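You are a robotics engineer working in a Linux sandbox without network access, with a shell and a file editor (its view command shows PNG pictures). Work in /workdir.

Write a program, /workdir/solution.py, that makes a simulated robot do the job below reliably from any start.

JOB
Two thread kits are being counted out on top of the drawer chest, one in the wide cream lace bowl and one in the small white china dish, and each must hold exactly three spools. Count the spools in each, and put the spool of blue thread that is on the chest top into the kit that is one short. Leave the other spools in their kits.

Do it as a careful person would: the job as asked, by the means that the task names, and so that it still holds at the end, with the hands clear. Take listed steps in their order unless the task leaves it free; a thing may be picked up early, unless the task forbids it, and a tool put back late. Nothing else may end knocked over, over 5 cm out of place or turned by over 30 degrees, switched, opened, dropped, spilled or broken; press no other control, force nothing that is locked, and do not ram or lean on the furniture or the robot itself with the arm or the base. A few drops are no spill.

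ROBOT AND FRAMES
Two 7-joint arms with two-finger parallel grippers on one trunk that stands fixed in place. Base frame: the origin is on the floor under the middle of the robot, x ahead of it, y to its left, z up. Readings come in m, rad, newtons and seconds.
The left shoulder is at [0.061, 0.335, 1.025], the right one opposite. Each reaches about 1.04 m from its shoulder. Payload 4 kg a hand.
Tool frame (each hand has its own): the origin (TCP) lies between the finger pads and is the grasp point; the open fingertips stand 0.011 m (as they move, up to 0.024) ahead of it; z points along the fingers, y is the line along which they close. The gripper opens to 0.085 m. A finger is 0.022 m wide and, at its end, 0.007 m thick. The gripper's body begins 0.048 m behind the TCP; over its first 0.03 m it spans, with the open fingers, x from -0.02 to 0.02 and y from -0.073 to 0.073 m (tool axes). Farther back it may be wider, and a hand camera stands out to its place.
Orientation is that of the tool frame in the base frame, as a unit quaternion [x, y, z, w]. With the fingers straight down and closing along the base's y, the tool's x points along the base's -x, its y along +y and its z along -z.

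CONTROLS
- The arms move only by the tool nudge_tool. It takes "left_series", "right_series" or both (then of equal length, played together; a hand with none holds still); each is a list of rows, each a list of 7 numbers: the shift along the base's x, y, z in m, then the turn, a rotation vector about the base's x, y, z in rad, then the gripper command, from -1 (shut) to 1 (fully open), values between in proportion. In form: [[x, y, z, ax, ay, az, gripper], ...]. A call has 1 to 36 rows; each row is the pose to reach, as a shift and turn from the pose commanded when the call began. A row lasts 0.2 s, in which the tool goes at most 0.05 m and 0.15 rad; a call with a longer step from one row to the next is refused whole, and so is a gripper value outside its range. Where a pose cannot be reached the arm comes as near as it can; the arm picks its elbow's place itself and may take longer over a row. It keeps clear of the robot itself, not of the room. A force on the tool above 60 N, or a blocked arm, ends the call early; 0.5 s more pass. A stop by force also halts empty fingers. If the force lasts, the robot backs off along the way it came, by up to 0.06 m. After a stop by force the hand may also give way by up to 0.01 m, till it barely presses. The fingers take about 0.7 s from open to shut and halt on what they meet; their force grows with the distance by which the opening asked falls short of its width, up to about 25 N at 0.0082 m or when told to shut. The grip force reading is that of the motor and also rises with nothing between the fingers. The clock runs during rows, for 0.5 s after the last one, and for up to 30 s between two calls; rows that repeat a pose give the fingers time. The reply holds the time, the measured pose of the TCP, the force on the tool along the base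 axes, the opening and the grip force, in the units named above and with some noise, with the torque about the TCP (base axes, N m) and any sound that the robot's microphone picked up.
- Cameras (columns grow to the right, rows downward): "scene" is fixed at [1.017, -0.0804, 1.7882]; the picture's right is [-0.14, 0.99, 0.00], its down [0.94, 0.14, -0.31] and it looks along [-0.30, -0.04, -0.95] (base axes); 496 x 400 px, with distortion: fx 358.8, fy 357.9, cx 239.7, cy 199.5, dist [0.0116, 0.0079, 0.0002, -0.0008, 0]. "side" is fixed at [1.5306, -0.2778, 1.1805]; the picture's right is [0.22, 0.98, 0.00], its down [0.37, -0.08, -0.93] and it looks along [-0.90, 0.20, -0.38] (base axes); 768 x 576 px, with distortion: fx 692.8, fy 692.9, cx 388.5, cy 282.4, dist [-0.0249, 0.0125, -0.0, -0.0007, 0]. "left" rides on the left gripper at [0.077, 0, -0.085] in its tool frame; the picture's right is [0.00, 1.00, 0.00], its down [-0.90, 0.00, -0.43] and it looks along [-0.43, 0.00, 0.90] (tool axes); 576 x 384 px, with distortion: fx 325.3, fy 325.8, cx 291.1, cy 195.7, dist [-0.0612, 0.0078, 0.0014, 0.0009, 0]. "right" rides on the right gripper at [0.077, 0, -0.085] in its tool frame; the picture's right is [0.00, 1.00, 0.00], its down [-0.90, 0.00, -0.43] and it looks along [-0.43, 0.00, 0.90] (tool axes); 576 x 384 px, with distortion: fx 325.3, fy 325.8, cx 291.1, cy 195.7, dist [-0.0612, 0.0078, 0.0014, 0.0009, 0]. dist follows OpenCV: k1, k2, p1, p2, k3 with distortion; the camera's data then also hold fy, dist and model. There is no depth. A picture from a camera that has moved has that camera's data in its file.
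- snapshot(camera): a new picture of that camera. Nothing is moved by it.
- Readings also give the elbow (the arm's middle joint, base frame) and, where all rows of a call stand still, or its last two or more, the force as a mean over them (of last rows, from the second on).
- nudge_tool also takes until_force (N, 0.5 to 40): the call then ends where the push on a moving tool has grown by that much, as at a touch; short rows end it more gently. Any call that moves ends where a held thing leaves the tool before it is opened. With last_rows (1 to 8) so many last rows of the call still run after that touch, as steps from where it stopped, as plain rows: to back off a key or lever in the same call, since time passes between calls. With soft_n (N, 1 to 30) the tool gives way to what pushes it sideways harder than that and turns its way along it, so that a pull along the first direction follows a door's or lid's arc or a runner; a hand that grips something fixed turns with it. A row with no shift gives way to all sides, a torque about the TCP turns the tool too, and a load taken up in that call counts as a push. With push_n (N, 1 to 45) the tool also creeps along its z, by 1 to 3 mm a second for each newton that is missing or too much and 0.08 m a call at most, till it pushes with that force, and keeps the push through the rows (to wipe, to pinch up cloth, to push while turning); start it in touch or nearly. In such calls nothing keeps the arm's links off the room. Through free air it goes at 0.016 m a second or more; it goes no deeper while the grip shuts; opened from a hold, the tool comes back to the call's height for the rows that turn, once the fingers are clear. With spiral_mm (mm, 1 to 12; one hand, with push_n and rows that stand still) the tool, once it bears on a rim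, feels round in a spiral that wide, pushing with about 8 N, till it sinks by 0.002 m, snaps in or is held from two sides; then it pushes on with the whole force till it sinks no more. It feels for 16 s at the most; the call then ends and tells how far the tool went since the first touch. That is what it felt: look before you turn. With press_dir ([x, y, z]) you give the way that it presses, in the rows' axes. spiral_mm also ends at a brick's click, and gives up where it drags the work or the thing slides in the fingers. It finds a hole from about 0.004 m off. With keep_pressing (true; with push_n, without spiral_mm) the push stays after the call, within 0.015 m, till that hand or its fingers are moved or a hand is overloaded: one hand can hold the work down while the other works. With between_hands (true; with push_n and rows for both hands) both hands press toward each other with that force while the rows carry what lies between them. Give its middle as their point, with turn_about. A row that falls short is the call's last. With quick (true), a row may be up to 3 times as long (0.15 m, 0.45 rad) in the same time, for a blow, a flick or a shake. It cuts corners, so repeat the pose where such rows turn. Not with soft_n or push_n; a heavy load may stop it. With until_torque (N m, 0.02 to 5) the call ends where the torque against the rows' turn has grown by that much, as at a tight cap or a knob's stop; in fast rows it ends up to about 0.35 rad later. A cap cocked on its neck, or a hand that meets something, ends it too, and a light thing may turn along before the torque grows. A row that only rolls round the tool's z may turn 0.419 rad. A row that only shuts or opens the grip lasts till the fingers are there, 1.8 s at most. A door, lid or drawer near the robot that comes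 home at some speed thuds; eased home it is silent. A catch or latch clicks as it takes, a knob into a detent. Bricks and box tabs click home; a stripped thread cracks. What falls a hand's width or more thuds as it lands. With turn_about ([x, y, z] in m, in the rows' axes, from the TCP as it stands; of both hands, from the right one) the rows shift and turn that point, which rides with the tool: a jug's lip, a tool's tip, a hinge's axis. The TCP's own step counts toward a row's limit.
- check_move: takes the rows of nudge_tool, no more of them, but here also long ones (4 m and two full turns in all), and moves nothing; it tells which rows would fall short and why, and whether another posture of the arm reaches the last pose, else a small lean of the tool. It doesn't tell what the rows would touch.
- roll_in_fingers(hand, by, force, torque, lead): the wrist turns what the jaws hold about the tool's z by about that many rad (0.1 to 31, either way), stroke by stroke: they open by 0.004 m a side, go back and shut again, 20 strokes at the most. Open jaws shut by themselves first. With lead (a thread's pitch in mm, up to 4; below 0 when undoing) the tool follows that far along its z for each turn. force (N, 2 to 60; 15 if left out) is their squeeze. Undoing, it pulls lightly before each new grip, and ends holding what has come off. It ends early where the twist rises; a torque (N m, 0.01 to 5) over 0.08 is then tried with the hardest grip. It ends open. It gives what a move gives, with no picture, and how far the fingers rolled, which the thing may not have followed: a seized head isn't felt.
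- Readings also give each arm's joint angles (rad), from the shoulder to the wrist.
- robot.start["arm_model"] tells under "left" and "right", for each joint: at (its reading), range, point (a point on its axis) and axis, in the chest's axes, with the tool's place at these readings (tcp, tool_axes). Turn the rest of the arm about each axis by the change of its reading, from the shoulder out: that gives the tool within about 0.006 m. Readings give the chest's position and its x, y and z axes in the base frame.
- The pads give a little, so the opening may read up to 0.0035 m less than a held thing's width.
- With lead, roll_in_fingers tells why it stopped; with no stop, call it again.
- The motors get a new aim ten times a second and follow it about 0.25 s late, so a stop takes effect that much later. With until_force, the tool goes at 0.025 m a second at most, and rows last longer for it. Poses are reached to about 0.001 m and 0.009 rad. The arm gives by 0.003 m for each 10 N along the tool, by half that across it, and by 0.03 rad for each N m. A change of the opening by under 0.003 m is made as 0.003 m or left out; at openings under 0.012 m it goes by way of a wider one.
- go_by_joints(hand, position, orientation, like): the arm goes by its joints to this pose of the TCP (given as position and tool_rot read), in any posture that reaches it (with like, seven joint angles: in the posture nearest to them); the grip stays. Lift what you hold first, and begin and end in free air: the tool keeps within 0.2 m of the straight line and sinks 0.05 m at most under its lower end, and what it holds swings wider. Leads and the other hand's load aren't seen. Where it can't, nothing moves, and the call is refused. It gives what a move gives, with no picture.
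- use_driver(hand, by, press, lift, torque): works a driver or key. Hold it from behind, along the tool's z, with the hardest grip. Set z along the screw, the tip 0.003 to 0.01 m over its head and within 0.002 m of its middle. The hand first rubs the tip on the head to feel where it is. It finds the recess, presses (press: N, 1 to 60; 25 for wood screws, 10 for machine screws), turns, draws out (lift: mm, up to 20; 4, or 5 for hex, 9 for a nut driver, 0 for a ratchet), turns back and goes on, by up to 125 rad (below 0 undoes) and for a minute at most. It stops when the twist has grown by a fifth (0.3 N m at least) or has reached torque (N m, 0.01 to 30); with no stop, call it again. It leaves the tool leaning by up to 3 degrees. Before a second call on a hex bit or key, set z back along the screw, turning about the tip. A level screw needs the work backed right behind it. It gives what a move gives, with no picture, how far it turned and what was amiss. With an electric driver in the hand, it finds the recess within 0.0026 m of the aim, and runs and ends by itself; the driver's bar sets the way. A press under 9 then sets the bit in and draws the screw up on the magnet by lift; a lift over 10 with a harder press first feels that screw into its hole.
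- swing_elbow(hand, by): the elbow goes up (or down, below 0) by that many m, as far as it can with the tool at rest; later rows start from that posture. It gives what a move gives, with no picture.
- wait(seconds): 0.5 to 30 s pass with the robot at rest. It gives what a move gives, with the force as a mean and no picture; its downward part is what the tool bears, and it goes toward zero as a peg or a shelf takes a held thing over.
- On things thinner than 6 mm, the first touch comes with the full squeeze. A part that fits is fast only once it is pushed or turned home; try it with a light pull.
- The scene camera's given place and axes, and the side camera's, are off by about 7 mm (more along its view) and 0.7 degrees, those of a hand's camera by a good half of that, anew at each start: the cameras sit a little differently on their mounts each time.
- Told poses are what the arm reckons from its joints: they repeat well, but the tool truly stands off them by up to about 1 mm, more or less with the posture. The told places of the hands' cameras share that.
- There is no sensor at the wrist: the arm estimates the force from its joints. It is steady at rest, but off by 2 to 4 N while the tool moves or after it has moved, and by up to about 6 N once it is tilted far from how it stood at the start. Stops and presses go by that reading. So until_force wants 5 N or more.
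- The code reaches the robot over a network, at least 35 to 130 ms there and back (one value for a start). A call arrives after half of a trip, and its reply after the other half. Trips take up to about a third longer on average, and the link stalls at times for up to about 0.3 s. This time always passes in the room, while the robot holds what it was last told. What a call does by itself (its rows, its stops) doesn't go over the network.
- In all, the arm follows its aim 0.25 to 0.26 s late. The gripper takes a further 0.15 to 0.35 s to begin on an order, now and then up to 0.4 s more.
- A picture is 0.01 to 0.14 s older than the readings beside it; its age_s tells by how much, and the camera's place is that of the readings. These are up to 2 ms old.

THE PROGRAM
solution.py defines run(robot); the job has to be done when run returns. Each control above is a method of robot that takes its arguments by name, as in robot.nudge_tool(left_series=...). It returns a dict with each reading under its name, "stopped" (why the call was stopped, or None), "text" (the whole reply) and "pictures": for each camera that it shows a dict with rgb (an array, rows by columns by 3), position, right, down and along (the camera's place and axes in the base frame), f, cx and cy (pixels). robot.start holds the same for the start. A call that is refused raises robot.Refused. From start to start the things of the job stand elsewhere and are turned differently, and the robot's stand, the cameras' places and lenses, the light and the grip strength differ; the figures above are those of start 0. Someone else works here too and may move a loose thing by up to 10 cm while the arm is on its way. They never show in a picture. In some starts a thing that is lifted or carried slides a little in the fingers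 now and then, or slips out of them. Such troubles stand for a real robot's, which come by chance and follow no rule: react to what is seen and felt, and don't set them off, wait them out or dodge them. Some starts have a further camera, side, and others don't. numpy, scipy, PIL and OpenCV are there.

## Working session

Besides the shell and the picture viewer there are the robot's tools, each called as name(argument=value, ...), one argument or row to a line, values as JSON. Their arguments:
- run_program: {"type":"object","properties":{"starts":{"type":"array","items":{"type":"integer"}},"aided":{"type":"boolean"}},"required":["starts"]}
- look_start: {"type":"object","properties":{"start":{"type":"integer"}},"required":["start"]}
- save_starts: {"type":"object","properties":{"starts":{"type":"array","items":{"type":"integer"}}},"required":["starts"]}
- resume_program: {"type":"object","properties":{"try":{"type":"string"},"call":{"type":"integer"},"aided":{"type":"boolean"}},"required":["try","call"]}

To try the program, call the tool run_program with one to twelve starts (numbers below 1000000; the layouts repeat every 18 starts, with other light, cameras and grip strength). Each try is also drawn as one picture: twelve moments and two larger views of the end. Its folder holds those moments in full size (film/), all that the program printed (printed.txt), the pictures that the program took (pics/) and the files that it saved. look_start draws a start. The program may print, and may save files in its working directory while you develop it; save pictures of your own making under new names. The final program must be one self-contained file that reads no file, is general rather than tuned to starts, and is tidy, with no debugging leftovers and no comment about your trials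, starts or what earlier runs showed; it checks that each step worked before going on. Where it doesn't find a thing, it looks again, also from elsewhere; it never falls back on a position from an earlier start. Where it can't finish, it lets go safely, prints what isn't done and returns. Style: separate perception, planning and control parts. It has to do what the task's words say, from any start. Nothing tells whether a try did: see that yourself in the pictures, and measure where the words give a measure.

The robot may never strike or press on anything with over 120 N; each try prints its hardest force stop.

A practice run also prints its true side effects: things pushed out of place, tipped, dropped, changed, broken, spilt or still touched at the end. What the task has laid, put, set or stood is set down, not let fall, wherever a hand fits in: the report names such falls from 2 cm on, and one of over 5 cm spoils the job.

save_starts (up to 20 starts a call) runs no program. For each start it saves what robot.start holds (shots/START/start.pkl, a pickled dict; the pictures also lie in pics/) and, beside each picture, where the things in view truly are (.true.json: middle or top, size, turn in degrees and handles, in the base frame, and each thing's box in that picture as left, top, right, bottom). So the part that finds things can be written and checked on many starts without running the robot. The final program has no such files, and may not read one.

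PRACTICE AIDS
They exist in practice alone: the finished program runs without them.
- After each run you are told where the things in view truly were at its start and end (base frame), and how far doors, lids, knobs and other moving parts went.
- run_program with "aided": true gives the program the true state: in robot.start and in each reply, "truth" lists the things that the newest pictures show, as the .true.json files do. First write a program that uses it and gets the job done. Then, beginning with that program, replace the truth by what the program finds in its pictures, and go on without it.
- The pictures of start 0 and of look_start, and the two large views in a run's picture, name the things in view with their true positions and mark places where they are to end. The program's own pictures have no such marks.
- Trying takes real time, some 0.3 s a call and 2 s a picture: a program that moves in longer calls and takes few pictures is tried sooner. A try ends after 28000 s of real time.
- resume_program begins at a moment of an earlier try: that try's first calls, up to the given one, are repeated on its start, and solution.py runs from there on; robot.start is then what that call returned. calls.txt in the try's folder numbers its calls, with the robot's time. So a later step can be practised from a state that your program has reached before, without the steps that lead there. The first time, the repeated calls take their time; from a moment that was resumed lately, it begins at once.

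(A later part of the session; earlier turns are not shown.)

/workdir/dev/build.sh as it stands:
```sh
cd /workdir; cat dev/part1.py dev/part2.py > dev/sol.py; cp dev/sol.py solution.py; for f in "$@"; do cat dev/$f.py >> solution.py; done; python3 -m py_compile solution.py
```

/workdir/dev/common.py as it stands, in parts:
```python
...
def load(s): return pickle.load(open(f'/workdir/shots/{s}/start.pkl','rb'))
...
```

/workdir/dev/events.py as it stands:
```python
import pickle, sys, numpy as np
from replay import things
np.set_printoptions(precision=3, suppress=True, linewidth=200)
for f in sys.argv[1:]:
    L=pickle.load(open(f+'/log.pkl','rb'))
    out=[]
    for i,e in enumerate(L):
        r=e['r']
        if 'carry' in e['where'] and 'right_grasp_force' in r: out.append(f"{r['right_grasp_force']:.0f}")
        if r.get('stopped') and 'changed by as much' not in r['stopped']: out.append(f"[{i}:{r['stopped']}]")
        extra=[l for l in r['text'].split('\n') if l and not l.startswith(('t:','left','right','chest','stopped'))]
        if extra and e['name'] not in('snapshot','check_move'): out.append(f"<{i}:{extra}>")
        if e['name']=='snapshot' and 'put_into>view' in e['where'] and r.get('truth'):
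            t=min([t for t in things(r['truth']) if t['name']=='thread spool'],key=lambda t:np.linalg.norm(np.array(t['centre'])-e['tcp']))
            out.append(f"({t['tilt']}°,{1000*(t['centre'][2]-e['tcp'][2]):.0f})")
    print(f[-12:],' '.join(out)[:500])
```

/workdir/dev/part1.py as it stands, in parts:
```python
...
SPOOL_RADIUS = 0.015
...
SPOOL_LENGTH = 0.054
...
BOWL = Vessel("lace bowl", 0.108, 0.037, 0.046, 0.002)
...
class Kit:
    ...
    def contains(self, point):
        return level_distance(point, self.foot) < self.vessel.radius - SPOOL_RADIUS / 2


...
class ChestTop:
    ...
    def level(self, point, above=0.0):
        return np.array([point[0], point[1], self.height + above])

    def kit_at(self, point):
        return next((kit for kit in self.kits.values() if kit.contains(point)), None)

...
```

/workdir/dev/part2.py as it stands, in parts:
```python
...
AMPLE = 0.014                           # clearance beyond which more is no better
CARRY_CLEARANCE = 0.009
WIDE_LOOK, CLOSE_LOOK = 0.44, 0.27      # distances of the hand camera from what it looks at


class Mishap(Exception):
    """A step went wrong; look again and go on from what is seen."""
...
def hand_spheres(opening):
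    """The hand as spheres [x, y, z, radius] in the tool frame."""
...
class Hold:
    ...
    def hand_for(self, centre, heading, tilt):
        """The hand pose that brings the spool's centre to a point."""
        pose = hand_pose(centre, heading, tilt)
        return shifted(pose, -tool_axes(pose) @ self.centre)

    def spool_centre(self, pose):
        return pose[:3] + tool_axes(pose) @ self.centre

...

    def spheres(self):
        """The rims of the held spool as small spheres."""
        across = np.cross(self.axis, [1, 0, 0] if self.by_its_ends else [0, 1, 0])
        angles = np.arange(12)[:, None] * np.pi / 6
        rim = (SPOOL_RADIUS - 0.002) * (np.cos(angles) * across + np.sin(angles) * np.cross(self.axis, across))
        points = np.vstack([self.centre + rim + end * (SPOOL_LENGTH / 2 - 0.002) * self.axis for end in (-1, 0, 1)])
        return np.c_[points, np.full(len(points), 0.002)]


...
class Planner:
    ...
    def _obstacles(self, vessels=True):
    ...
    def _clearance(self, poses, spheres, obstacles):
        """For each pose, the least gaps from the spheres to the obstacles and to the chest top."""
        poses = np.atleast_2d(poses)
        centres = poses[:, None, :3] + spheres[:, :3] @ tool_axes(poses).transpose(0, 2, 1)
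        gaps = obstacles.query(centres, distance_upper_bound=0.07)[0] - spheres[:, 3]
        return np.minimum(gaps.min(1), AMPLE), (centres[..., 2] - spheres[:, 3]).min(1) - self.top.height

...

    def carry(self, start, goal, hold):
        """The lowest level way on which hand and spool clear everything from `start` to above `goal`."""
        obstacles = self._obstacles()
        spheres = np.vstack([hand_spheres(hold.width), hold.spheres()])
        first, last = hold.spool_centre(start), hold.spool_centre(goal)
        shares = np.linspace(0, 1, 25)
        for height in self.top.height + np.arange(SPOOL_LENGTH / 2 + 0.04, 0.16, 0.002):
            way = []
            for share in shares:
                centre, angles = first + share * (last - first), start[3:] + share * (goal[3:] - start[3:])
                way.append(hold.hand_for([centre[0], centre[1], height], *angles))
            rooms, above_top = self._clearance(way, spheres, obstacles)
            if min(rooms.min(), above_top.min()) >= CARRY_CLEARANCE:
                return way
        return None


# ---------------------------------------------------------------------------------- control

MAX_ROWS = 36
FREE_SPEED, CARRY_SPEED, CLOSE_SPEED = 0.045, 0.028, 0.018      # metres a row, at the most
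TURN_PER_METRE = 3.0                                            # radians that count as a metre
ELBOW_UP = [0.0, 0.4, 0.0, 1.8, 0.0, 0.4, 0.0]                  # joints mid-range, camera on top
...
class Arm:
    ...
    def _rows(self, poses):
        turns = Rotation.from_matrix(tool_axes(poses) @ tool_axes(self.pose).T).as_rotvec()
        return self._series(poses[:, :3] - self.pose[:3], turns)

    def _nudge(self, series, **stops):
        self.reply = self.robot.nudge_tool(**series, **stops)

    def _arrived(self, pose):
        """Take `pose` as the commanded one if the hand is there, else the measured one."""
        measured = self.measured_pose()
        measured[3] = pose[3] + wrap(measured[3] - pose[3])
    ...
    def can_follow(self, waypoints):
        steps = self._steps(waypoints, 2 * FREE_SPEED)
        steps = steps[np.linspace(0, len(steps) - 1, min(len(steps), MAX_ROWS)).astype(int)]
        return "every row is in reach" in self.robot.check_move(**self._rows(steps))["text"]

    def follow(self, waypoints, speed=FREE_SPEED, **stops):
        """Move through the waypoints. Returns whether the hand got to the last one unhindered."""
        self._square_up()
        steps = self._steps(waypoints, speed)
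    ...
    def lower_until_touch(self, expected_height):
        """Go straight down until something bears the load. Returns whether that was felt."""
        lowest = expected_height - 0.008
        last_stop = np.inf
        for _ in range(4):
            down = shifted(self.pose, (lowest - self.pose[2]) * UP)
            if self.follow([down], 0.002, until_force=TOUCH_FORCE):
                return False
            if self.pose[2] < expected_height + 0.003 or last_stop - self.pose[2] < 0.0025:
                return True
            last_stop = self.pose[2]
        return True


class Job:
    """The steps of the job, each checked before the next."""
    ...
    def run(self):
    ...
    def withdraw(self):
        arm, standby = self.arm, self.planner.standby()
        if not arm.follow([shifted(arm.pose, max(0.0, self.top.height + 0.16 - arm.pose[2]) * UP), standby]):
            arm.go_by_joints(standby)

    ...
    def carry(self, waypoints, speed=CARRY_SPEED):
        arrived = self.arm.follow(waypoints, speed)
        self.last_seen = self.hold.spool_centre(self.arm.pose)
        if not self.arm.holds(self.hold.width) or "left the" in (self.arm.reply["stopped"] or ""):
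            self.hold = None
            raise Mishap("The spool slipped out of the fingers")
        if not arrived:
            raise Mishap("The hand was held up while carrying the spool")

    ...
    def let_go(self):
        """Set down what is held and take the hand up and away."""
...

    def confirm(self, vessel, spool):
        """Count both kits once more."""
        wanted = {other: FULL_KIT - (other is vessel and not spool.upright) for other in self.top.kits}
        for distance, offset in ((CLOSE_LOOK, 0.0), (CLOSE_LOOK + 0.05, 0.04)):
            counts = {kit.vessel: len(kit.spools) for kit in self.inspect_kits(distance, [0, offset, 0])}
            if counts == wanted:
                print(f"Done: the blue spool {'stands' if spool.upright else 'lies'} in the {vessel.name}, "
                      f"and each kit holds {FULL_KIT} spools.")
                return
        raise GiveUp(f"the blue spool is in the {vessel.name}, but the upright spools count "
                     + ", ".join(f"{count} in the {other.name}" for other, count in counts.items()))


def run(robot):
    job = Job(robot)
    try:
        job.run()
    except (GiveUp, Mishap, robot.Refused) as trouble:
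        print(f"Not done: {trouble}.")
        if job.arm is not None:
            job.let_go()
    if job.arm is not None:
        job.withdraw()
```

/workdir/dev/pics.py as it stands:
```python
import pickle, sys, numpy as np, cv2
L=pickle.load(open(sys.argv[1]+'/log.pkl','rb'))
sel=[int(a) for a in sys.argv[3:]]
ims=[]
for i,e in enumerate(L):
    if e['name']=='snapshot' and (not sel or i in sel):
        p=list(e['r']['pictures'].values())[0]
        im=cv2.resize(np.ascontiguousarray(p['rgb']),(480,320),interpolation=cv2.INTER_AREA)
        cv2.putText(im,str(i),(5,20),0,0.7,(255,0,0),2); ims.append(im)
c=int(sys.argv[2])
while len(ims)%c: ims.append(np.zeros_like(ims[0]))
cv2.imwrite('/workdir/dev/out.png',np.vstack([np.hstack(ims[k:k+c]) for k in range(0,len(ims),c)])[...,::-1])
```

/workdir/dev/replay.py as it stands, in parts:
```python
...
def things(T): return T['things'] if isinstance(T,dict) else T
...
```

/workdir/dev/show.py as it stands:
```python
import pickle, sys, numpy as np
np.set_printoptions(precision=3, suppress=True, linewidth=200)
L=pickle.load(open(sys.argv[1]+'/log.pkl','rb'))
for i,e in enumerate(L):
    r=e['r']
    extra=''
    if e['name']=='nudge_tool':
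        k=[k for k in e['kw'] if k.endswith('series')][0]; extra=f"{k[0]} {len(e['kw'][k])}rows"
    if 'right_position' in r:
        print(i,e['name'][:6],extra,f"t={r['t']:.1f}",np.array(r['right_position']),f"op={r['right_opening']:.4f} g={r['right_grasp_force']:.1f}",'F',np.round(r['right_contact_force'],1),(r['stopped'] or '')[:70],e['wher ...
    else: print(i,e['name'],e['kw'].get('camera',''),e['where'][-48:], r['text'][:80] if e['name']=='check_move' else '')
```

```bash
cd /workdir && cat > dev/track.py <<'EOF'
import pickle, sys, numpy as np
from replay import things
for f in sys.argv[1:]:
    L=pickle.load(open(f+'/log.pkl','rb')); st=pickle.load(open(f+'/start.pkl','rb'))
    b=np.array([t for t in things(st['truth']) if t['name']=='lace bowl'][0]['centre']); out=[]; last=None; nb={}
    for i,e in enumerate(L):
        if e['name']!='snapshot': continue
        for t in things(e['r']['truth']):
            if t['name']!='thread spool': continue
            rel=np.array(t['centre'])-b
            k=[j for j,q in enumerate([(-0.003,0.033),(0.036,-0.005),(-0.138,-0.180),(-0.128,-0.149),(-0.105,-0.171)]) if np.linalg.norm(rel[:2]-q)<0.003 and rel[2]<0.025]
            if k: continue
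            s=f"{t['centre']}t{t['tilt']}y{t['yaw']:.0f}".replace(' ','')
            if s!=last and 'put_into>view' not in e['where']: out.append(f"{i}:{s}")
            last=s
    print(f[-7:],' '.join(out))
EOF
python3 dev/track.py runs/009*; python3 dev/show.py runs/009_start27 j | sed -n 27,52p | cut -c1-200 | sed 's/_run_module_as_main>//; s/_run_code>//'
```

```text
start22 3:[0.575,-0.19,0.787]t0y-179 21:[0.672,-0.195,0.788]t3y176 44:[0.922,-0.197,0.789]t0y-178
start23 3:[0.535,-0.082,0.787]t0y114 23:[0.878,-0.075,0.778]t91y94 62:[0.881,-0.093,0.789]t180y36
start24 3:[0.549,-0.086,0.787]t0y80 25:[0.871,-0.097,0.79]t2y48
start25 3:[0.563,-0.109,0.787]t0y48 22:[0.618,-0.072,0.775]t90y1 60:[0.878,-0.095,0.789]t180y-18
start26 3:[0.605,-0.085,0.787]t0y-73 22:[0.737,-0.071,0.776]t89y-23 41:[0.603,-0.083,0.787]t180y85 61:[0.948,-0.096,0.789]t180y90
start27 3:[0.614,-0.145,0.787]t0y142 22:[0.738,-0.168,0.776]t90y131 37:[0.716,-0.177,0.776]t91y134 56:[0.615,-0.142,0.787]t0y-160 75:[0.952,-0.169,0.789]t0y-170
26 snapshot right _blue_spool>blue_spool_near>look_at>view>picture 
27 nudge_ r 8rows t=60.1 [ 0.633 -0.194  0.914] op=0.0624 g=0.0 F [-2.6  0.3  0.8]  ool>blue_spool_near>look_at>travel>follow>_nudge [ 0.8  0.6  0.8  2.1 -2.1  0.5  1.9]
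28 snapshot right _blue_spool>blue_spool_near>look_at>view>picture 
29 nudge_ r 9rows t=62.6 [ 0.681 -0.22   0.843] op=0.0592 g=0.1 F [-1.4 -0.8  0.7]  ain>stand_up>take>travel>follow>_nudge [ 0.4  0.9  0.7  1.8 -1.8  1.   2.2]
30 snapshot right ule_as_main>stand_up>take>view>picture 
31 nudge_ r 9rows t=66.8 [ 0.723 -0.181  0.786] op=0.0592 g=0.1 F [-2.6 -1.6  2.7]  le_as_main>stand_up>take>follow>_nudge [ 0.4  1.   0.6  1.7 -1.9  0.9  2.2]
32 nudge_ r 1rows t=68.1 [ 0.723 -0.181  0.787] op=0.0304 g=20.8 F [-2.7 -1.7  2.8]  _main>stand_up>take>set_opening>_nudge [ 0.4  1.   0.6  1.7 -1.9  0.9  2.2]
33 check_move  as_main>stand_up>put_on_top>can_follow every row is in reach
34 nudge_ r 28rows t=69.9 [ 0.71  -0.177  0.843] op=0.0000 g=16.4 F [-1.2  0.3 -1.1] stopped in row 7 (right hand): the held thing left the tool; the comma run_code>stand_up>put_on_top>carry>follow>_n
35 nudge_ r 8rows t=72.1 [ 0.689 -0.202  0.893] op=0.0000 g=16.8 F [-2.9  0.1 -0.4]  un_module_as_main>let_go>follow>_nudge [ 0.5  0.8  0.8  1.6 -1.3  1.   1.7]
36 nudge_ r 10rows t=74.6 [ 0.84  -0.173  0.96 ] op=0.0000 g=16.7 F [-2.8  1.9 -0.8]  de>update_kits>inspect_kits>travel>follow>_nudge [ 0.7  0.9  1.   1.3 -1.4  0.7  0.9]
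37 snapshot right _main>update_kits>inspect_kits>picture 
38 nudge_ r 9rows t=77.0 [ 0.716 -0.317  0.96 ] op=0.0000 g=16.6 F [-2.7  1.3 -0.8]  de>update_kits>inspect_kits>travel>follow>_nudge [ 0.7  0.7  1.   1.8 -1.6  0.6  1.4]
39 snapshot right _main>update_kits>inspect_kits>picture 
40 nudge_ r 10rows t=80.7 [ 0.545 -0.209  1.068] op=0.0000 g=16.5 F [-1.5 -0.7 -1.7]  ool>blue_spool_near>look_at>travel>follow>_nudge [ 1.8  0.2  1.7  2.1 -0.9  0.4  0.9]
41 snapshot right _blue_spool>blue_spool_near>look_at>view>picture 
42 nudge_ r 8rows t=83.6 [ 0.612 -0.202  0.914] op=0.0000 g=16.8 F [-3.1  0.  -0.3]  ool>blue_spool_near>look_at>travel>follow>_nudge [ 1.   0.7  1.1  2.2 -2.   0.6  1.8]
43 snapshot right _blue_spool>blue_spool_near>look_at>view>picture 
44 nudge_ r 9rows t=86.1 [ 0.662 -0.23   0.842] op=0.0596 g=0.1 F [-1.6 -1.5  0. ]  ain>stand_up>take>travel>follow>_nudge [ 0.4  0.9  0.9  1.9 -1.8  1.2  2.2]
45 snapshot right ule_as_main>stand_up>take>view>picture 
46 nudge_ r 9rows t=90.3 [ 0.701 -0.19   0.786] op=0.0596 g=0.0 F [-2.9 -1.8  1.3]  le_as_main>stand_up>take>follow>_nudge [ 0.5  1.1  0.8  1.8 -2.   1.1  2.2]
47 nudge_ r 1rows t=92.1 [ 0.701 -0.19   0.786] op=0.0304 g=20.7 F [-2.8 -1.3  1.6]  _main>stand_up>take>set_opening>_nudge [ 0.5  1.1  0.8  1.8 -2.   1.1  2.2]
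48 check_move  as_main>stand_up>put_on_top>can_follow every row is in reach
49 nudge_ r 28rows t=98.3 [ 0.612 -0.133  0.845] op=0.0304 g=21.0 F [-1.7 -0.2 -3.5]  run_code>stand_up>put_on_top>carry>follow>_nudge [ 1.1  1.4  1.3  0.9 -0.5  1.5  1.5]
50 nudge_ r 6rows t=100.1 [ 0.612 -0.133  0.814] op=0.0304 g=20.5 F [-0.9  1.2 -0.4]  stand_up>put_on_top>set_down>carry>follow>_nudge [ 1.1  1.4  1.3  0.9 -0.5  1.5  1.5]
51 nudge_ r 13rows t=102.5 [ 0.612 -0.133  0.805] op=0.0304 g=21.6 F [-0.7 -0.1 -0.1] stopped in row 9 (right hand): the force on the tool changed by as muc _on_top>set_down>lower_until_touch>follow>_
```

```bash
cd /workdir && python3 - <<'EOF'
import pickle
for s in (23,27):
    L=pickle.load(open(f'runs/009_start{s}/log.pkl','rb'))
    print(s,[(i,e['where'].split('>')[-4:-2]) for i,e in enumerate(L) if e['name']=='snapshot' and 20<i<52])
EOF
```

```text
23 [(23, ['_run_code', 'update_kits']), (25, ['_run_code', 'update_kits']), (27, ['blue_spool_near', 'look_at']), (29, ['blue_spool_near', 'look_at']), (31, ['stand_up', 'take']), (41, ['blue_spool_near', 'look_at']), (43, ['put_into', 'take']), (45, ['take', 'centre_on']), (49, ['_run_code', 'put_into']), (51, ['_run_code', 'put_into'])]
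27 [(22, ['_run_code', 'update_kits']), (24, ['_run_code', 'update_kits']), (26, ['blue_spool_near', 'look_at']), (28, ['blue_spool_near', 'look_at']), (30, ['stand_up', 'take']), (37, ['_run_code', 'update_kits']), (39, ['_run_code', 'update_kits']), (41, ['blue_spool_near', 'look_at']), (43, ['blue_spool_near', 'look_at']), (45, ['stand_up', 'take'])]
```

```bash
cd /workdir && python3 - <<'EOF'
import pickle
L=pickle.load(open('runs/009_start27/log.pkl','rb'))
print(L[34]['r']['stopped'])
EOF
python3 dev/pics.py runs/009_start23 3 23 31 41 && cp dev/out.png dev/o1.png && python3 dev/pics.py runs/009_start27 3 28 30 45 && python3 -c "
import cv2,numpy as np
cv2.imwrite('dev/out.png',np.vstack([cv2.imread('dev/o1.png'),cv2.imread('dev/out.png')]))"; python3 dev/replay.py runs/009_start2{3,5,6,7} | grep "==\|blue False" | tr '\n' ' '
```

```text
stopped in row 7 (right hand): the held thing left the tool; the commanded pose is now the measured one
== runs/009_start23 28 blue False err mm [-1.1  0.3 -1.8] top 0.7592 30 blue False err mm [-0.7  0.1 -1.7] top 0.7593 32 blue False err mm [-0.3  0.5 -1.5] top 0.7595 == runs/009_start25 27 blue False err mm [-2.3  0.7 -0.3] top 0.7597 29 blue False err mm [-0.7  1.2 -0.3] top 0.7597 31 blue False err mm [-0.9  0.8 -0.3] top 0.7597 == runs/009_start26 27 blue False err mm [-2.  -0.4 -1.8] top 0.7592 29 blue False err mm [-0.5  0.2 -1.8] top 0.7592 31 blue False err mm [ 0.1  0.5 -1.8] top 0.7592 == runs/009_start27 27 blue False err mm [ 0.3 -0.5 -3.2] top 0.7578 29 blue False err mm [ 0.7 -0.1 -3.2] top 0.7578 31 blue False err mm [-0.1  0.5 -3.2] top 0.7578 42 blue False err mm [ 2.1  0.3 -3.2] top 0.7578 44 blue False err mm [ 1.3  0.4 -3.2] top 0.7578 46 blue False err mm [-0.1  0.5 -3.2] top 0.7578 
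```

View /workdir/dev/out.png

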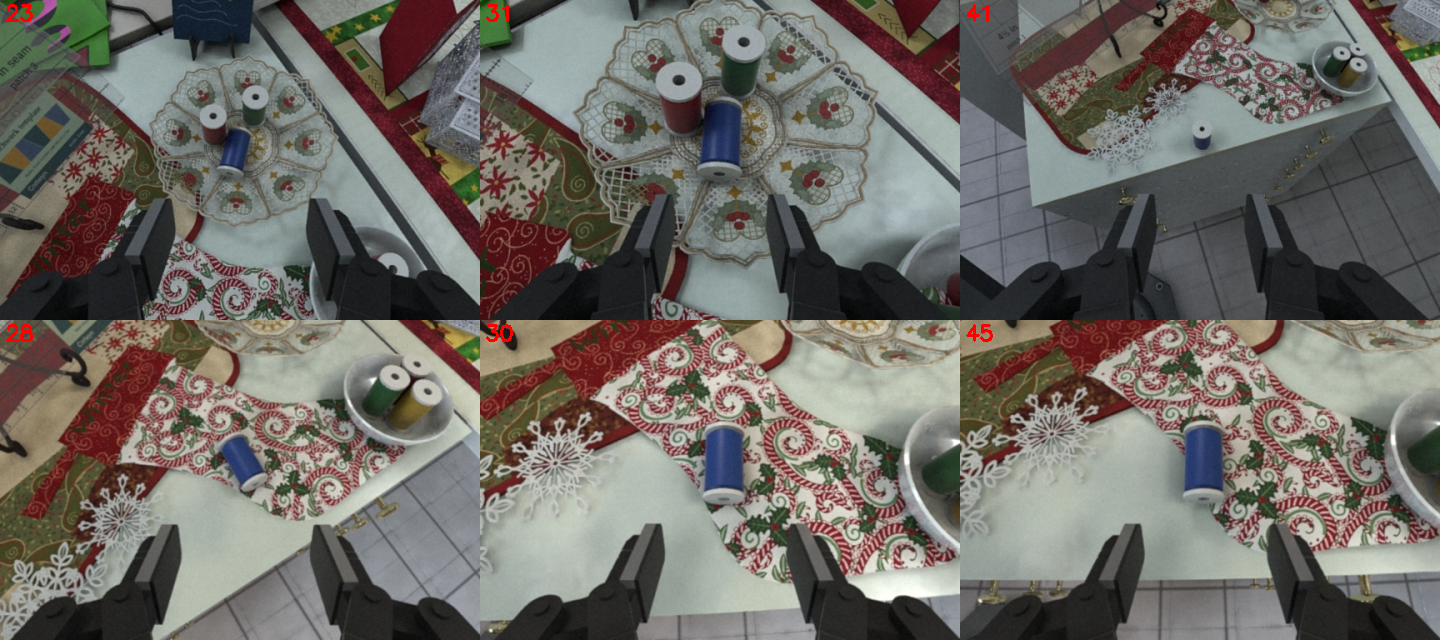

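```bash
cd /workdir && python3 - <<'EOF'
p='dev/part1.py'; s=open(p).read()
def rep(a,b):
    global s
    assert s.count(a)==1,(s.count(a),a)
    s=s.replace(a,b)
rep("self.vessel.radius - SPOOL_RADIUS / 2","self.vessel.radius - SPOOL_RADIUS")
open(p,'w').write(s)

p='dev/part2.py'; s=open(p).read()
a=s.index('    def carry(self, start, goal, hold):'); b=s.index('# ---------------------------------------------------------------------------------- control')
s=s[:a]+'''    def carry(self, start, goal, hold):
        """A way from above `start` to above `goal` on which hand and spool clear everything, or None.

        It is level over the chest top and sinks inside a kit as soon as there is room.
        """
        obstacles = self._obstacles()
        spheres = np.vstack([hand_spheres(hold.width), hold.rims()])
        centres = np.linspace(hold.spool_centre(start), hold.spool_centre(goal), 25)
        angles = np.linspace(start[3:], goal[3:], 25)
        lifts = np.array([CARRY_CLEARANCE if self.top.kit_at(centre) else CARRY_HEIGHT for centre in centres])
        while lifts.max() < 0.14:
            lifts = np.maximum.accumulate(lifts[::-1])[::-1]
            way = [hold.hand_for(self.top.level(centre, SPOOL_LENGTH / 2 + lift), *angle)
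                   for centre, lift, angle in zip(centres, lifts, angles)]
            tight = np.minimum(*self._clearance(way, spheres, obstacles)) < CARRY_CLEARANCE
            if not tight.any():
                return way
            lifts += 0.002 * tight
        return None


'''+s[b:]
rep("    def spheres(self):\n","    def rims(self):\n")
rep("CARRY_CLEARANCE = 0.009\n","CARRY_CLEARANCE = 0.009\nCARRY_HEIGHT = 0.04                     # over the cloths and flat things on the chest top\n")
rep('''        self.reply = self.robot.nudge_tool(**series, **stops)
''','''        try:
            self.reply = self.robot.nudge_tool(**series, **stops)
        except self.robot.Refused as refusal:
            raise Mishap(f"A move was refused ({refusal})") from refusal
''')
rep('''        return "every row is in reach" in self.robot.check_move(**self._rows(steps))["text"]
''','''        try:
            return "every row is in reach" in self.robot.check_move(**self._rows(steps))["text"]
        except self.robot.Refused:
            return False
''')
rep('''or "left the" in (self.arm.reply["stopped"] or "")''','''or "left the tool" in (self.arm.reply["stopped"] or "")''')
rep("lowest = expected_height - 0.008","lowest = expected_height - 0.010")
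a=s.index('def run(robot):')
s=s[:a]+'''def run(robot):
    job = Job(robot)
    try:
        job.run()
    except (GiveUp, Mishap) as trouble:
        print(f"Not done: {trouble}.")
    try:
        job.stand_clear()
    except Mishap as trouble:
        print(f"The hand may not be clear: {trouble}.")
'''
rep('''    def confirm(self, vessel, spool):''','''    def stand_clear(self):
        if self.arm is not None:
            self.let_go()
            self.withdraw()

    def confirm(self, vessel, spool):''')
open(p,'w').write(s)
EOF
cat > dev/mkstale.py <<'EOF'
# usage: mkstale.py start:what:dx:dy ...   (what: spool, bowl, late)
import sys; sys.path.insert(0,'dev')
from common import load
tab={}
for a in sys.argv[1:]:
    st,what,dx,dy=a.split(':'); p=load(int(st))['pictures']['scene']
    tab[f"{p['position'][0]:.4f}{p['f']:.1f}"]=(what,float(dx),float(dy))
open('dev/stale.py','w').write(f"_STALE={tab!r}\n"+'''
_find=Job.find_blue_spool
def _stale_find(job):
    spool=_find(job); p=job.robot.start['pictures']['scene']; spec=_STALE.get(f"{p['position'][0]:.4f}{p['f']:.1f}")
    if spec and not job.__dict__.get('_done'):
        job._done=True; d=np.array([spec[1],spec[2],0])
        if spec[0]=='spool': spool.centre=spool.centre+d; job.last_seen=spool.centre
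        if spec[0]=='bowl':
            k=job.top.kits[BOWL]; k.foot=k.foot+d
            for o in k.spools: o.centre=o.centre+d
    return spool
Job.find_blue_spool=_stale_find
''')
EOF
python3 dev/mkstale.py 28:spool:0.07:0.07 29:spool:-0.07:-0.07 30:spool:0.03:-0.09 31:bowl:-0.07:-0.07 32:bowl:0.03:-0.09 33:bowl:-0.06:0.08 34:bowl:0.09:0.03 && sh dev/build.sh harness stale
```

```text
(no output)
```

run_program(
  starts=[28,29,30,31,32,33,34],
  aided=true,
)

```text
start 28: the program ran to its end; ended at 83 s after 42 calls; force stops 0; side effects: none; picture: runs/010_start28/film.png
truly, at the start (base frame, m): thread spool middle [0.646, -0.208, 0.787], turned -38.0 degrees; lace bowl middle [0.934, -0.184, 0.778], turned -33.0 degrees; large lace snowflake middle [0.515, -0.063, 0.763], turned -33.0 degrees; tumbler ruler middle [0.73, 0.095, 0.859], turned -17.0 degrees; wrought easel middle [0.737, 0.108, 0.887], turned -17.0 degrees; small lace snowflake middle [0.616, -0.098, 0.763], turned -40.0 degrees; quilted placemat middle [0.709, 0.041, 0.761], its own corners [[0.458, -0.002, 0.762], [0.825, -0.169, 0.762], [0.966, 0.093, 0.762], [0.59, 0.251, 0.762]], 100% lying open
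truly, at the end (base frame, m): thread spool middle [0.921, -0.202, 0.789], turned -36.0 degrees; lace bowl middle [0.934, -0.184, 0.778], turned -33.0 degrees; thread spool middle [0.796, -0.364, 0.796], turned -44.0 degrees; thread spool middle [0.806, -0.332, 0.796], turned -46.0 degrees; small lace snowflake middle [0.616, -0.098, 0.763], turned -40.0 degrees; bead dish middle [0.81, -0.35, 0.779], turned -45.0 degrees; thread spool middle [0.829, -0.355, 0.795], turned -45.0 degrees; christmas stocking middle [0.75, -0.184, 0.762], its own corners [[0.596, -0.013, 0.763], [0.776, -0.378, 0.762], [0.838, -0.015, 0.763], [0.685, 0.012, 0.764]], 100% lying open; large lace snowflake middle [0.515, -0.063, 0.763], turned -33.0 degrees
truly, parts that move: top chest drawer slides from 0 (shut) to 344 (open) mm: 0 at the start, 0 to 0 on the way, 0 at the end; second chest drawer slides from 0 (shut) to 344 (open) mm: 0 at the start, 0 to 0 on the way, 0 at the end; third chest drawer slides from 0 (shut) to 344 (open) mm: 0 at the start, 0 to 0 on the way, 0 at the end
Counted 2 in the lace bowl, 3 in the china dish.
The blue spool is not where it was; looking again.
Done: the blue spool stands in the lace bowl, and each kit holds 3 spools.

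start 29: the program ran to its end; ended at 71 s after 36 calls; force stops 0; side effects: none; picture: runs/010_start29/film.png
truly, at the start (base frame, m): thread spool middle [0.612, -0.073, 0.787], turned 137.0 degrees; lace bowl middle [0.899, -0.078, 0.778], turned -33.0 degrees; large lace snowflake middle [0.48, 0.043, 0.763], turned -33.0 degrees; small lace snowflake middle [0.58, 0.008, 0.763], turned -40.0 degrees; tumbler ruler middle [0.695, 0.201, 0.859], turned -17.0 degrees; wrought easel middle [0.702, 0.214, 0.887], turned -17.0 degrees; quilted placemat middle [0.674, 0.147, 0.761], its own corners [[0.422, 0.104, 0.762], [0.79, -0.063, 0.762], [0.931, 0.199, 0.762], [0.554, 0.357, 0.762]], 100% lying open; christmas stocking middle [0.715, -0.078, 0.762], its own corners [[0.561, 0.093, 0.763], [0.74, -0.272, 0.762], [0.803, 0.091, 0.763], [0.649, 0.118, 0.764]], 100% lying open; top chest drawer middle [0.663, -0.001, 0.684], slid to 0.0 (shut 0.0, open 0.344)
truly, at the end (base frame, m): thread spool middle [0.882, -0.094, 0.789], turned 133.0 degrees; lace bowl middle [0.899, -0.078, 0.778], turned -33.0 degrees; thread spool middle [0.761, -0.258, 0.796], turned -44.0 degrees; thread spool middle [0.77, -0.226, 0.796], turned -46.0 degrees; thread spool middle [0.793, -0.248, 0.795], turned -45.0 degrees; bead dish middle [0.774, -0.244, 0.779], turned -45.0 degrees; wrought easel middle [0.702, 0.214, 0.887], turned -17.0 degrees; christmas stocking middle [0.715, -0.078, 0.762], its own corners [[0.561, 0.093, 0.763], [0.74, -0.272, 0.762], [0.803, 0.091, 0.763], [0.649, 0.118, 0.764]], 100% lying open; tumbler ruler middle [0.695, 0.201, 0.859], turned -17.0 degrees
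truly, parts that move: top chest drawer slides from 0 (shut) to 344 (open) mm: 0 at the start, 0 to 0 on the way, 0 at the end; second chest drawer slides from 0 (shut) to 344 (open) mm: 0 at the start, 0 to 0 on the way, 0 at the end; third chest drawer slides from 0 (shut) to 344 (open) mm: 0 at the start, 0 to 0 on the way, 0 at the end
Counted 2 in the lace bowl, 3 in the china dish.
Done: the blue spool stands in the lace bowl, and each kit holds 3 spools.

start 30: the program ran to its end; ended at 71 s after 35 calls; force stops 0; side effects: none; picture: runs/010_start30/film.png
truly, at the start (base frame, m): thread spool middle [0.611, -0.082, 0.787], turned -32.0 degrees; lace bowl middle [0.899, -0.078, 0.778], turned -33.0 degrees; large lace snowflake middle [0.48, 0.043, 0.763], turned -33.0 degrees; tumbler ruler middle [0.695, 0.201, 0.859], turned -17.0 degrees; small lace snowflake middle [0.58, 0.008, 0.763], turned -40.0 degrees; wrought easel middle [0.702, 0.214, 0.887], turned -17.0 degrees; quilted placemat middle [0.674, 0.147, 0.761], its own corners [[0.422, 0.104, 0.762], [0.79, -0.063, 0.762], [0.931, 0.199, 0.762], [0.554, 0.357, 0.762]], 100% lying open; christmas stocking middle [0.715, -0.078, 0.762], its own corners [[0.561, 0.093, 0.763], [0.74, -0.272, 0.762], [0.803, 0.091, 0.763], [0.649, 0.118, 0.764]], 100% lying open; thread spool middle [0.761, -0.258, 0.796], turned -44.0 degrees; top chest drawer middle [0.663, -0.001, 0.684], slid to 0.0 (shut 0.0, open 0.344); thread spool middle [0.77, -0.226, 0.796], turned -46.0 degrees
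truly, at the end (base frame, m): thread spool middle [0.882, -0.093, 0.789], turned -36.0 degrees; lace bowl middle [0.899, -0.078, 0.778], turned -33.0 degrees; thread spool middle [0.761, -0.258, 0.796], turned -44.0 degrees; thread spool middle [0.77, -0.226, 0.796], turned -46.0 degrees; thread spool middle [0.793, -0.248, 0.795], turned -45.0 degrees; bead dish middle [0.774, -0.244, 0.779], turned -45.0 degrees; wrought easel middle [0.702, 0.214, 0.887], turned -17.0 degrees; christmas stocking middle [0.715, -0.078, 0.762], its own corners [[0.561, 0.093, 0.763], [0.74, -0.272, 0.762], [0.803, 0.091, 0.763], [0.649, 0.118, 0.764]], 100% lying open; tumbler ruler middle [0.695, 0.201, 0.859], turned -17.0 degrees
truly, parts that move: top chest drawer slides from 0 (shut) to 344 (open) mm: 0 at the start, 0 to 0 on the way, 0 at the end; second chest drawer slides from 0 (shut) to 344 (open) mm: 0 at the start, 0 to 0 on the way, 0 at the end; third chest drawer slides from 0 (shut) to 344 (open) mm: 0 at the start, 0 to 0 on the way, 0 at the end
Counted 2 in the lace bowl, 3 in the china dish.
Done: the blue spool stands in the lace bowl, and each kit holds 3 spools.

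start 31: the program ran to its end; ended at 70 s after 36 calls; force stops 0; side effects: none; picture: runs/010_start31/film.png
truly, at the start (base frame, m): thread spool middle [0.622, -0.082, 0.787], turned 137.0 degrees; lace bowl middle [0.97, -0.078, 0.778], turned -33.0 degrees; large lace snowflake middle [0.551, 0.043, 0.763], turned -33.0 degrees; tumbler ruler middle [0.765, 0.201, 0.859], turned -17.0 degrees; wrought easel middle [0.773, 0.214, 0.887], turned -17.0 degrees; small lace snowflake middle [0.651, 0.008, 0.763], turned -40.0 degrees
truly, at the end (base frame, m): thread spool middle [0.953, -0.096, 0.789], turned 107.0 degrees; lace bowl middle [0.97, -0.078, 0.778], turned -33.0 degrees; thread spool middle [0.831, -0.257, 0.796], turned -44.0 degrees; thread spool middle [0.841, -0.226, 0.796], turned -46.0 degrees; bead dish middle [0.845, -0.244, 0.779], turned -45.0 degrees; thread spool middle [0.864, -0.248, 0.795], turned -45.0 degrees
truly, parts that move: top chest drawer slides from 0 (shut) to 344 (open) mm: 0 at the start, 0 to 0 on the way, 0 at the end; second chest drawer slides from 0 (shut) to 344 (open) mm: 0 at the start, 0 to 0 on the way, 0 at the end; third chest drawer slides from 0 (shut) to 344 (open) mm: 0 at the start, 0 to 0 on the way, 0 at the end
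Counted 2 in the lace bowl, 3 in the china dish.
Done: the blue spool stands in the lace bowl, and each kit holds 3 spools.

start 32: the program ran to its end; ended at 75 s after 36 calls; force stops 0; side effects: none; picture: runs/010_start32/film.png
truly, at the start (base frame, m): thread spool middle [0.6, -0.12, 0.787], turned 45.0 degrees; lace bowl middle [0.934, -0.113, 0.778], turned -33.0 degrees; large lace snowflake middle [0.515, 0.008, 0.763], turned -33.0 degrees; tumbler ruler middle [0.73, 0.166, 0.859], turned -17.0 degrees; wrought easel middle [0.737, 0.178, 0.887], turned -17.0 degrees; small lace snowflake middle [0.615, -0.027, 0.763], turned -40.0 degrees; thread spool middle [0.796, -0.293, 0.796], turned -44.0 degrees; thread spool middle [0.806, -0.261, 0.796], turned -46.0 degrees; quilted placemat middle [0.709, 0.112, 0.761], its own corners [[0.458, 0.069, 0.762], [0.825, -0.099, 0.762], [0.966, 0.164, 0.762], [0.59, 0.322, 0.762]], 100% lying open; bead dish middle [0.81, -0.279, 0.779], turned -45.0 degrees; thread spool middle [0.828, -0.284, 0.795], turned -45.0 degrees
truly, at the end (base frame, m): thread spool middle [0.915, -0.134, 0.789], turned 41.0 degrees; lace bowl middle [0.934, -0.113, 0.778], turned -33.0 degrees; thread spool middle [0.796, -0.293, 0.796], turned -44.0 degrees; thread spool middle [0.806, -0.261, 0.796], turned -46.0 degrees; thread spool middle [0.828, -0.284, 0.795], turned -45.0 degrees; bead dish middle [0.81, -0.279, 0.779], turned -45.0 degrees; christmas stocking middle [0.75, -0.113, 0.762], its own corners [[0.596, 0.058, 0.763], [0.776, -0.307, 0.762], [0.838, 0.055, 0.763], [0.685, 0.083, 0.764]], 100% lying open; small lace snowflake middle [0.615, -0.027, 0.763], turned -40.0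 degrees
truly, parts that move: top chest drawer slides from 0 (shut) to 344 (open) mm: 0 at the start, 0 to 0 on the way, 0 at the end; second chest drawer slides from 0 (shut) to 344 (open) mm: 0 at the start, 0 to 0 on the way, 0 at the end; third chest drawer slides from 0 (shut) to 344 (open) mm: 0 at the start, 0 to 0 on the way, 0 at the end
Counted 2 in the lace bowl, 3 in the china dish.
Done: the blue spool stands in the lace bowl, and each kit holds 3 spools.

start 33: the program ran to its end; ended at 104 s after 56 calls; force stops 0; side effects: none; picture: runs/010_start33/film.png
truly, at the start (base frame, m): thread spool middle [0.534, -0.066, 0.787], turned 82.0 degrees; lace bowl middle [0.899, -0.078, 0.778], turned -33.0 degrees; large lace snowflake middle [0.48, 0.043, 0.763], turned -33.0 degrees; tumbler ruler middle [0.695, 0.201, 0.859], turned -17.0 degrees; wrought easel middle [0.702, 0.214, 0.887], turned -17.0 degrees; small lace snowflake middle [0.58, 0.008, 0.763], turned -40.0 degrees; quilted placemat middle [0.674, 0.147, 0.761], its own corners [[0.422, 0.104, 0.762], [0.79, -0.063, 0.762], [0.931, 0.199, 0.762], [0.554, 0.357, 0.762]], 100% lying open
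truly, at the end (base frame, m): thread spool middle [0.883, -0.094, 0.789], turned 64.0 degrees; lace bowl middle [0.899, -0.078, 0.778], turned -33.0 degrees; thread spool middle [0.761, -0.258, 0.796], turned -44.0 degrees; thread spool middle [0.77, -0.226, 0.796], turned -46.0 degrees; thread spool middle [0.793, -0.248, 0.795], turned -45.0 degrees; bead dish middle [0.774, -0.244, 0.779], turned -45.0 degrees; wrought easel middle [0.702, 0.214, 0.887], turned -17.0 degrees; christmas stocking middle [0.715, -0.078, 0.762], its own corners [[0.561, 0.093, 0.763], [0.74, -0.272, 0.762], [0.803, 0.091, 0.763], [0.649, 0.118, 0.764]], 100% lying open; tumbler ruler middle [0.695, 0.201, 0.859], turned -17.0 degrees
truly, parts that move: top chest drawer slides from 0 (shut) to 344 (open) mm: 0 at the start, 0 to 0 on the way, 0 at the end; second chest drawer slides from 0 (shut) to 344 (open) mm: 0 at the start, 0 to 0 on the way, 0 at the end; third chest drawer slides from 0 (shut) to 344 (open) mm: 0 at the start, 0 to 0 on the way, 0 at the end
Counted 2 in the lace bowl, 3 in the china dish.
The lace bowl is not where it was; looking again.
Done: the blue spool stands in the lace bowl, and each kit holds 3 spools.

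start 34: the program ran to its end; ended at 107 s after 57 calls; force stops 0; side effects: none; picture: runs/010_start34/film.png
truly, at the start (base frame, m): thread spool middle [0.484, -0.104, 0.787], turned 27.0 degrees; lace bowl middle [0.864, -0.113, 0.778], turned -33.0 degrees; tumbler ruler middle [0.659, 0.166, 0.859], turned -17.0 degrees; wrought easel middle [0.667, 0.178, 0.887], turned -17.0 degrees; large lace snowflake middle [0.445, 0.008, 0.763], turned -33.0 degrees; small lace snowflake middle [0.545, -0.027, 0.763], turned -40.0 degrees; quilted placemat middle [0.638, 0.112, 0.761], its own corners [[0.387, 0.069, 0.762], [0.755, -0.099, 0.762], [0.895, 0.164, 0.762], [0.519, 0.322, 0.762]], 100% lying open; thread spool middle [0.725, -0.293, 0.796], turned -44.0 degrees; thread spool middle [0.735, -0.261, 0.796], turned -46.0 degrees; thread spool middle [0.758, -0.284, 0.795], turned -45.0 degrees; bead dish middle [0.739, -0.279, 0.779], turned -45.0 degrees; christmas stocking middle [0.68, -0.114, 0.762], its own corners [[0.526, 0.058, 0.763], [0.705, -0.307, 0.762], [0.767, 0.055, 0.763], [0.614, 0.082, 0.764]], 100% lying open
truly, at the end (base frame, m): thread spool middle [0.847, -0.128, 0.789], turned -3.0 degrees; lace bowl middle [0.864, -0.113, 0.778], turned -33.0 degrees; thread spool middle [0.725, -0.293, 0.796], turned -44.0 degrees; thread spool middle [0.735, -0.261, 0.796], turned -46.0 degrees; thread spool middle [0.758, -0.284, 0.795], turned -45.0 degrees; bead dish middle [0.739, -0.279, 0.779], turned -45.0 degrees; christmas stocking middle [0.68, -0.114, 0.762], its own corners [[0.526, 0.058, 0.763], [0.705, -0.307, 0.762], [0.767, 0.055, 0.763], [0.614, 0.082, 0.764]], 100% lying open; wrought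 easel middle [0.667, 0.178, 0.887], turned -17.0 degrees; small lace snowflake middle [0.545, -0.027, 0.763], turned -40.0 degrees; tumbler ruler middle [0.659, 0.166, 0.859], turned -17.0 degrees
truly, parts that move: top chest drawer slides from 0 (shut) to 344 (open) mm: 0 at the start, 0 to 0 on the way, 0 at the end; second chest drawer slides from 0 (shut) to 344 (open) mm: 0 at the start, 0 to 0 on the way, 0 at the end; third chest drawer slides from 0 (shut) to 344 (open) mm: 0 at the start, 0 to 0 on the way, 0 at the end
Counted 2 in the lace bowl, 3 in the china dish.
The lace bowl is not where it was; looking again.
Done: the blue spool stands in the lace bowl, and each kit holds 3 spools.
```

```bash
cd /workdir && python3 dev/track.py runs/010* | cut -c1-260; python3 dev/events.py runs/010* | cut -c1-200; python3 dev/show.py runs/010_start29 | sed -n 17,28p | cut -c1-100; cat > dev/nb.py <<'EOF'
# largest shift of the kit spools and vessels over a run (aided logs)
import pickle, sys, numpy as np
from replay import things
for f in sys.argv[1:]:
    L=pickle.load(open(f+'/log.pkl','rb')); snaps=[things(e['r']['truth']) for e in L if e['name']=='snapshot']
    first=[t for T in snaps[:2] for t in T if t['name'] in('thread spool','lace bowl','bead dish') and t['centre'][0]>0.7]
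    last=[t for T in snaps[-2:] for t in T]
    d=[min(np.linalg.norm(np.subtract(t['centre'],u['centre'])) for u in last if u['name']==t['name']) for t in first]
    print(f[-7:],f"{1000*max(d):.0f}mm",end='; ')
print()
EOF
python3 dev/nb.py runs/00[789]* runs/010*
```

```text
start28 3:[0.646,-0.208,0.787]t0y-38 35:[0.921,-0.202,0.789]t0y-36
start29 3:[0.612,-0.073,0.787]t0y137 29:[0.882,-0.094,0.789]t0y133
start30 3:[0.611,-0.082,0.787]t0y-32 28:[0.882,-0.093,0.789]t0y-36
start31 3:[0.622,-0.082,0.787]t0y137 29:[0.953,-0.096,0.789]t0y107
start32 3:[0.6,-0.12,0.787]t0y45 29:[0.915,-0.134,0.789]t0y41
start33 3:[0.534,-0.066,0.787]t0y82 26:[0.535,-0.064,0.787]t0y82 49:[0.883,-0.094,0.789]t0y64
start34 3:[0.484,-0.104,0.787]t0y27 27:[0.485,-0.103,0.787]t0y26 50:[0.847,-0.128,0.789]t0y-3
/010_start28 40 (0°,-16) 40 (0°,-16) 40 (0°,-16) 40 (0°,-16) 40
/010_start29 25 (0°,-14) 25 (0°,-15) 25 (0°,-15) 25 (0°,-15) 25
/010_start30 28 (0°,-14) 28 (0°,-14) 27 (0°,-15) 28 (0°,-15) 28
/010_start31 35 (0°,-15) 36 (0°,-15) 36 (0°,-15) 36 (0°,-15) 36 (2°,-17) 36
/010_start32 33 (0°,-15) 33 (0°,-14) 33 (0°,-14) 33 (0°,-15) 32 (0°,-15) 33
/010_start33 23 (0°,-12) 22 (0°,-12) 23 23 23 (0°,-13) 23 (0°,-13) 23 (0°,-12) 23 (0°,-12) 23
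/010_start34 32 (0°,-13) 33 (1°,-13) 33 33 33 (0°,-14) 33 (0°,-15) 33 (0°,-14) 33 (0°,-14) 32
16 nudge_ r 6rows t=38.8 [ 0.605 -0.08   0.847] op=0.0304 g=24.8 F [-0.3 -1.4 -2.6]  e_as_main>_run_
17 snapshot right n_module_as_main>_run_code>put_into>view>picture 
18 nudge_ r 9rows t=41.5 [ 0.737 -0.09   0.847] op=0.0304 g=25.1 F [-0.8 -0.8 -1.7]  e_as_main>_run_
19 snapshot right n_module_as_main>_run_code>put_into>view>picture 
20 nudge_ r 8rows t=44.9 [ 0.824 -0.097  0.834] op=0.0304 g=24.9 F [-0.2 -0.3 -0.5]  e_as_main>_run_
21 snapshot right n_module_as_main>_run_code>put_into>view>picture 
22 nudge_ r 7rows t=48.2 [ 0.875 -0.1    0.813] op=0.0304 g=24.6 F [ 1.5 -1.4 -0.1]  e_as_main>_run_
23 snapshot right n_module_as_main>_run_code>put_into>view>picture 
24 nudge_ r 5rows t=50.0 [ 0.875 -0.1    0.812] op=0.0304 g=25.0 F [ 2.2 -1.5  0.5]  >_run_code>put_
25 nudge_ r 14rows t=52.5 [ 0.875 -0.1    0.803] op=0.0304 g=24.8 F [ 0.5 -1.1  1.9] stopped in row 
26 nudge_ r 1rows t=53.6 [ 0.875 -0.1    0.803] op=0.0424 g=0.0 F [ 1.1 -1.   1.1]  ode>put_into>set
27 nudge_ r 9rows t=56.0 [ 0.829 -0.14   0.855] op=0.0424 g=0.1 F [ 0.6 -0.8 -1.5]  run_code>put_int
_start1 1mm; _start2 1mm; _start3 1mm; _start4 0mm; _start5 1mm; _start6 1mm; _start7 1mm; _start8 0mm; start10 0mm; start11 0mm; start12 1mm; start13 0mm; start14 0mm; start15 0mm; start16 0mm; start17 1mm; start18 0mm; start19 1mm; start20 1mm; start21 1mm; start22 0mm; start23 2mm; start24 1mm; start25 1mm; start26 0mm; start27 1mm; start28 0mm; start29 1mm; start30 1mm; start31 0mm; start32 0mm; start33 1mm; start34 0mm; 
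```

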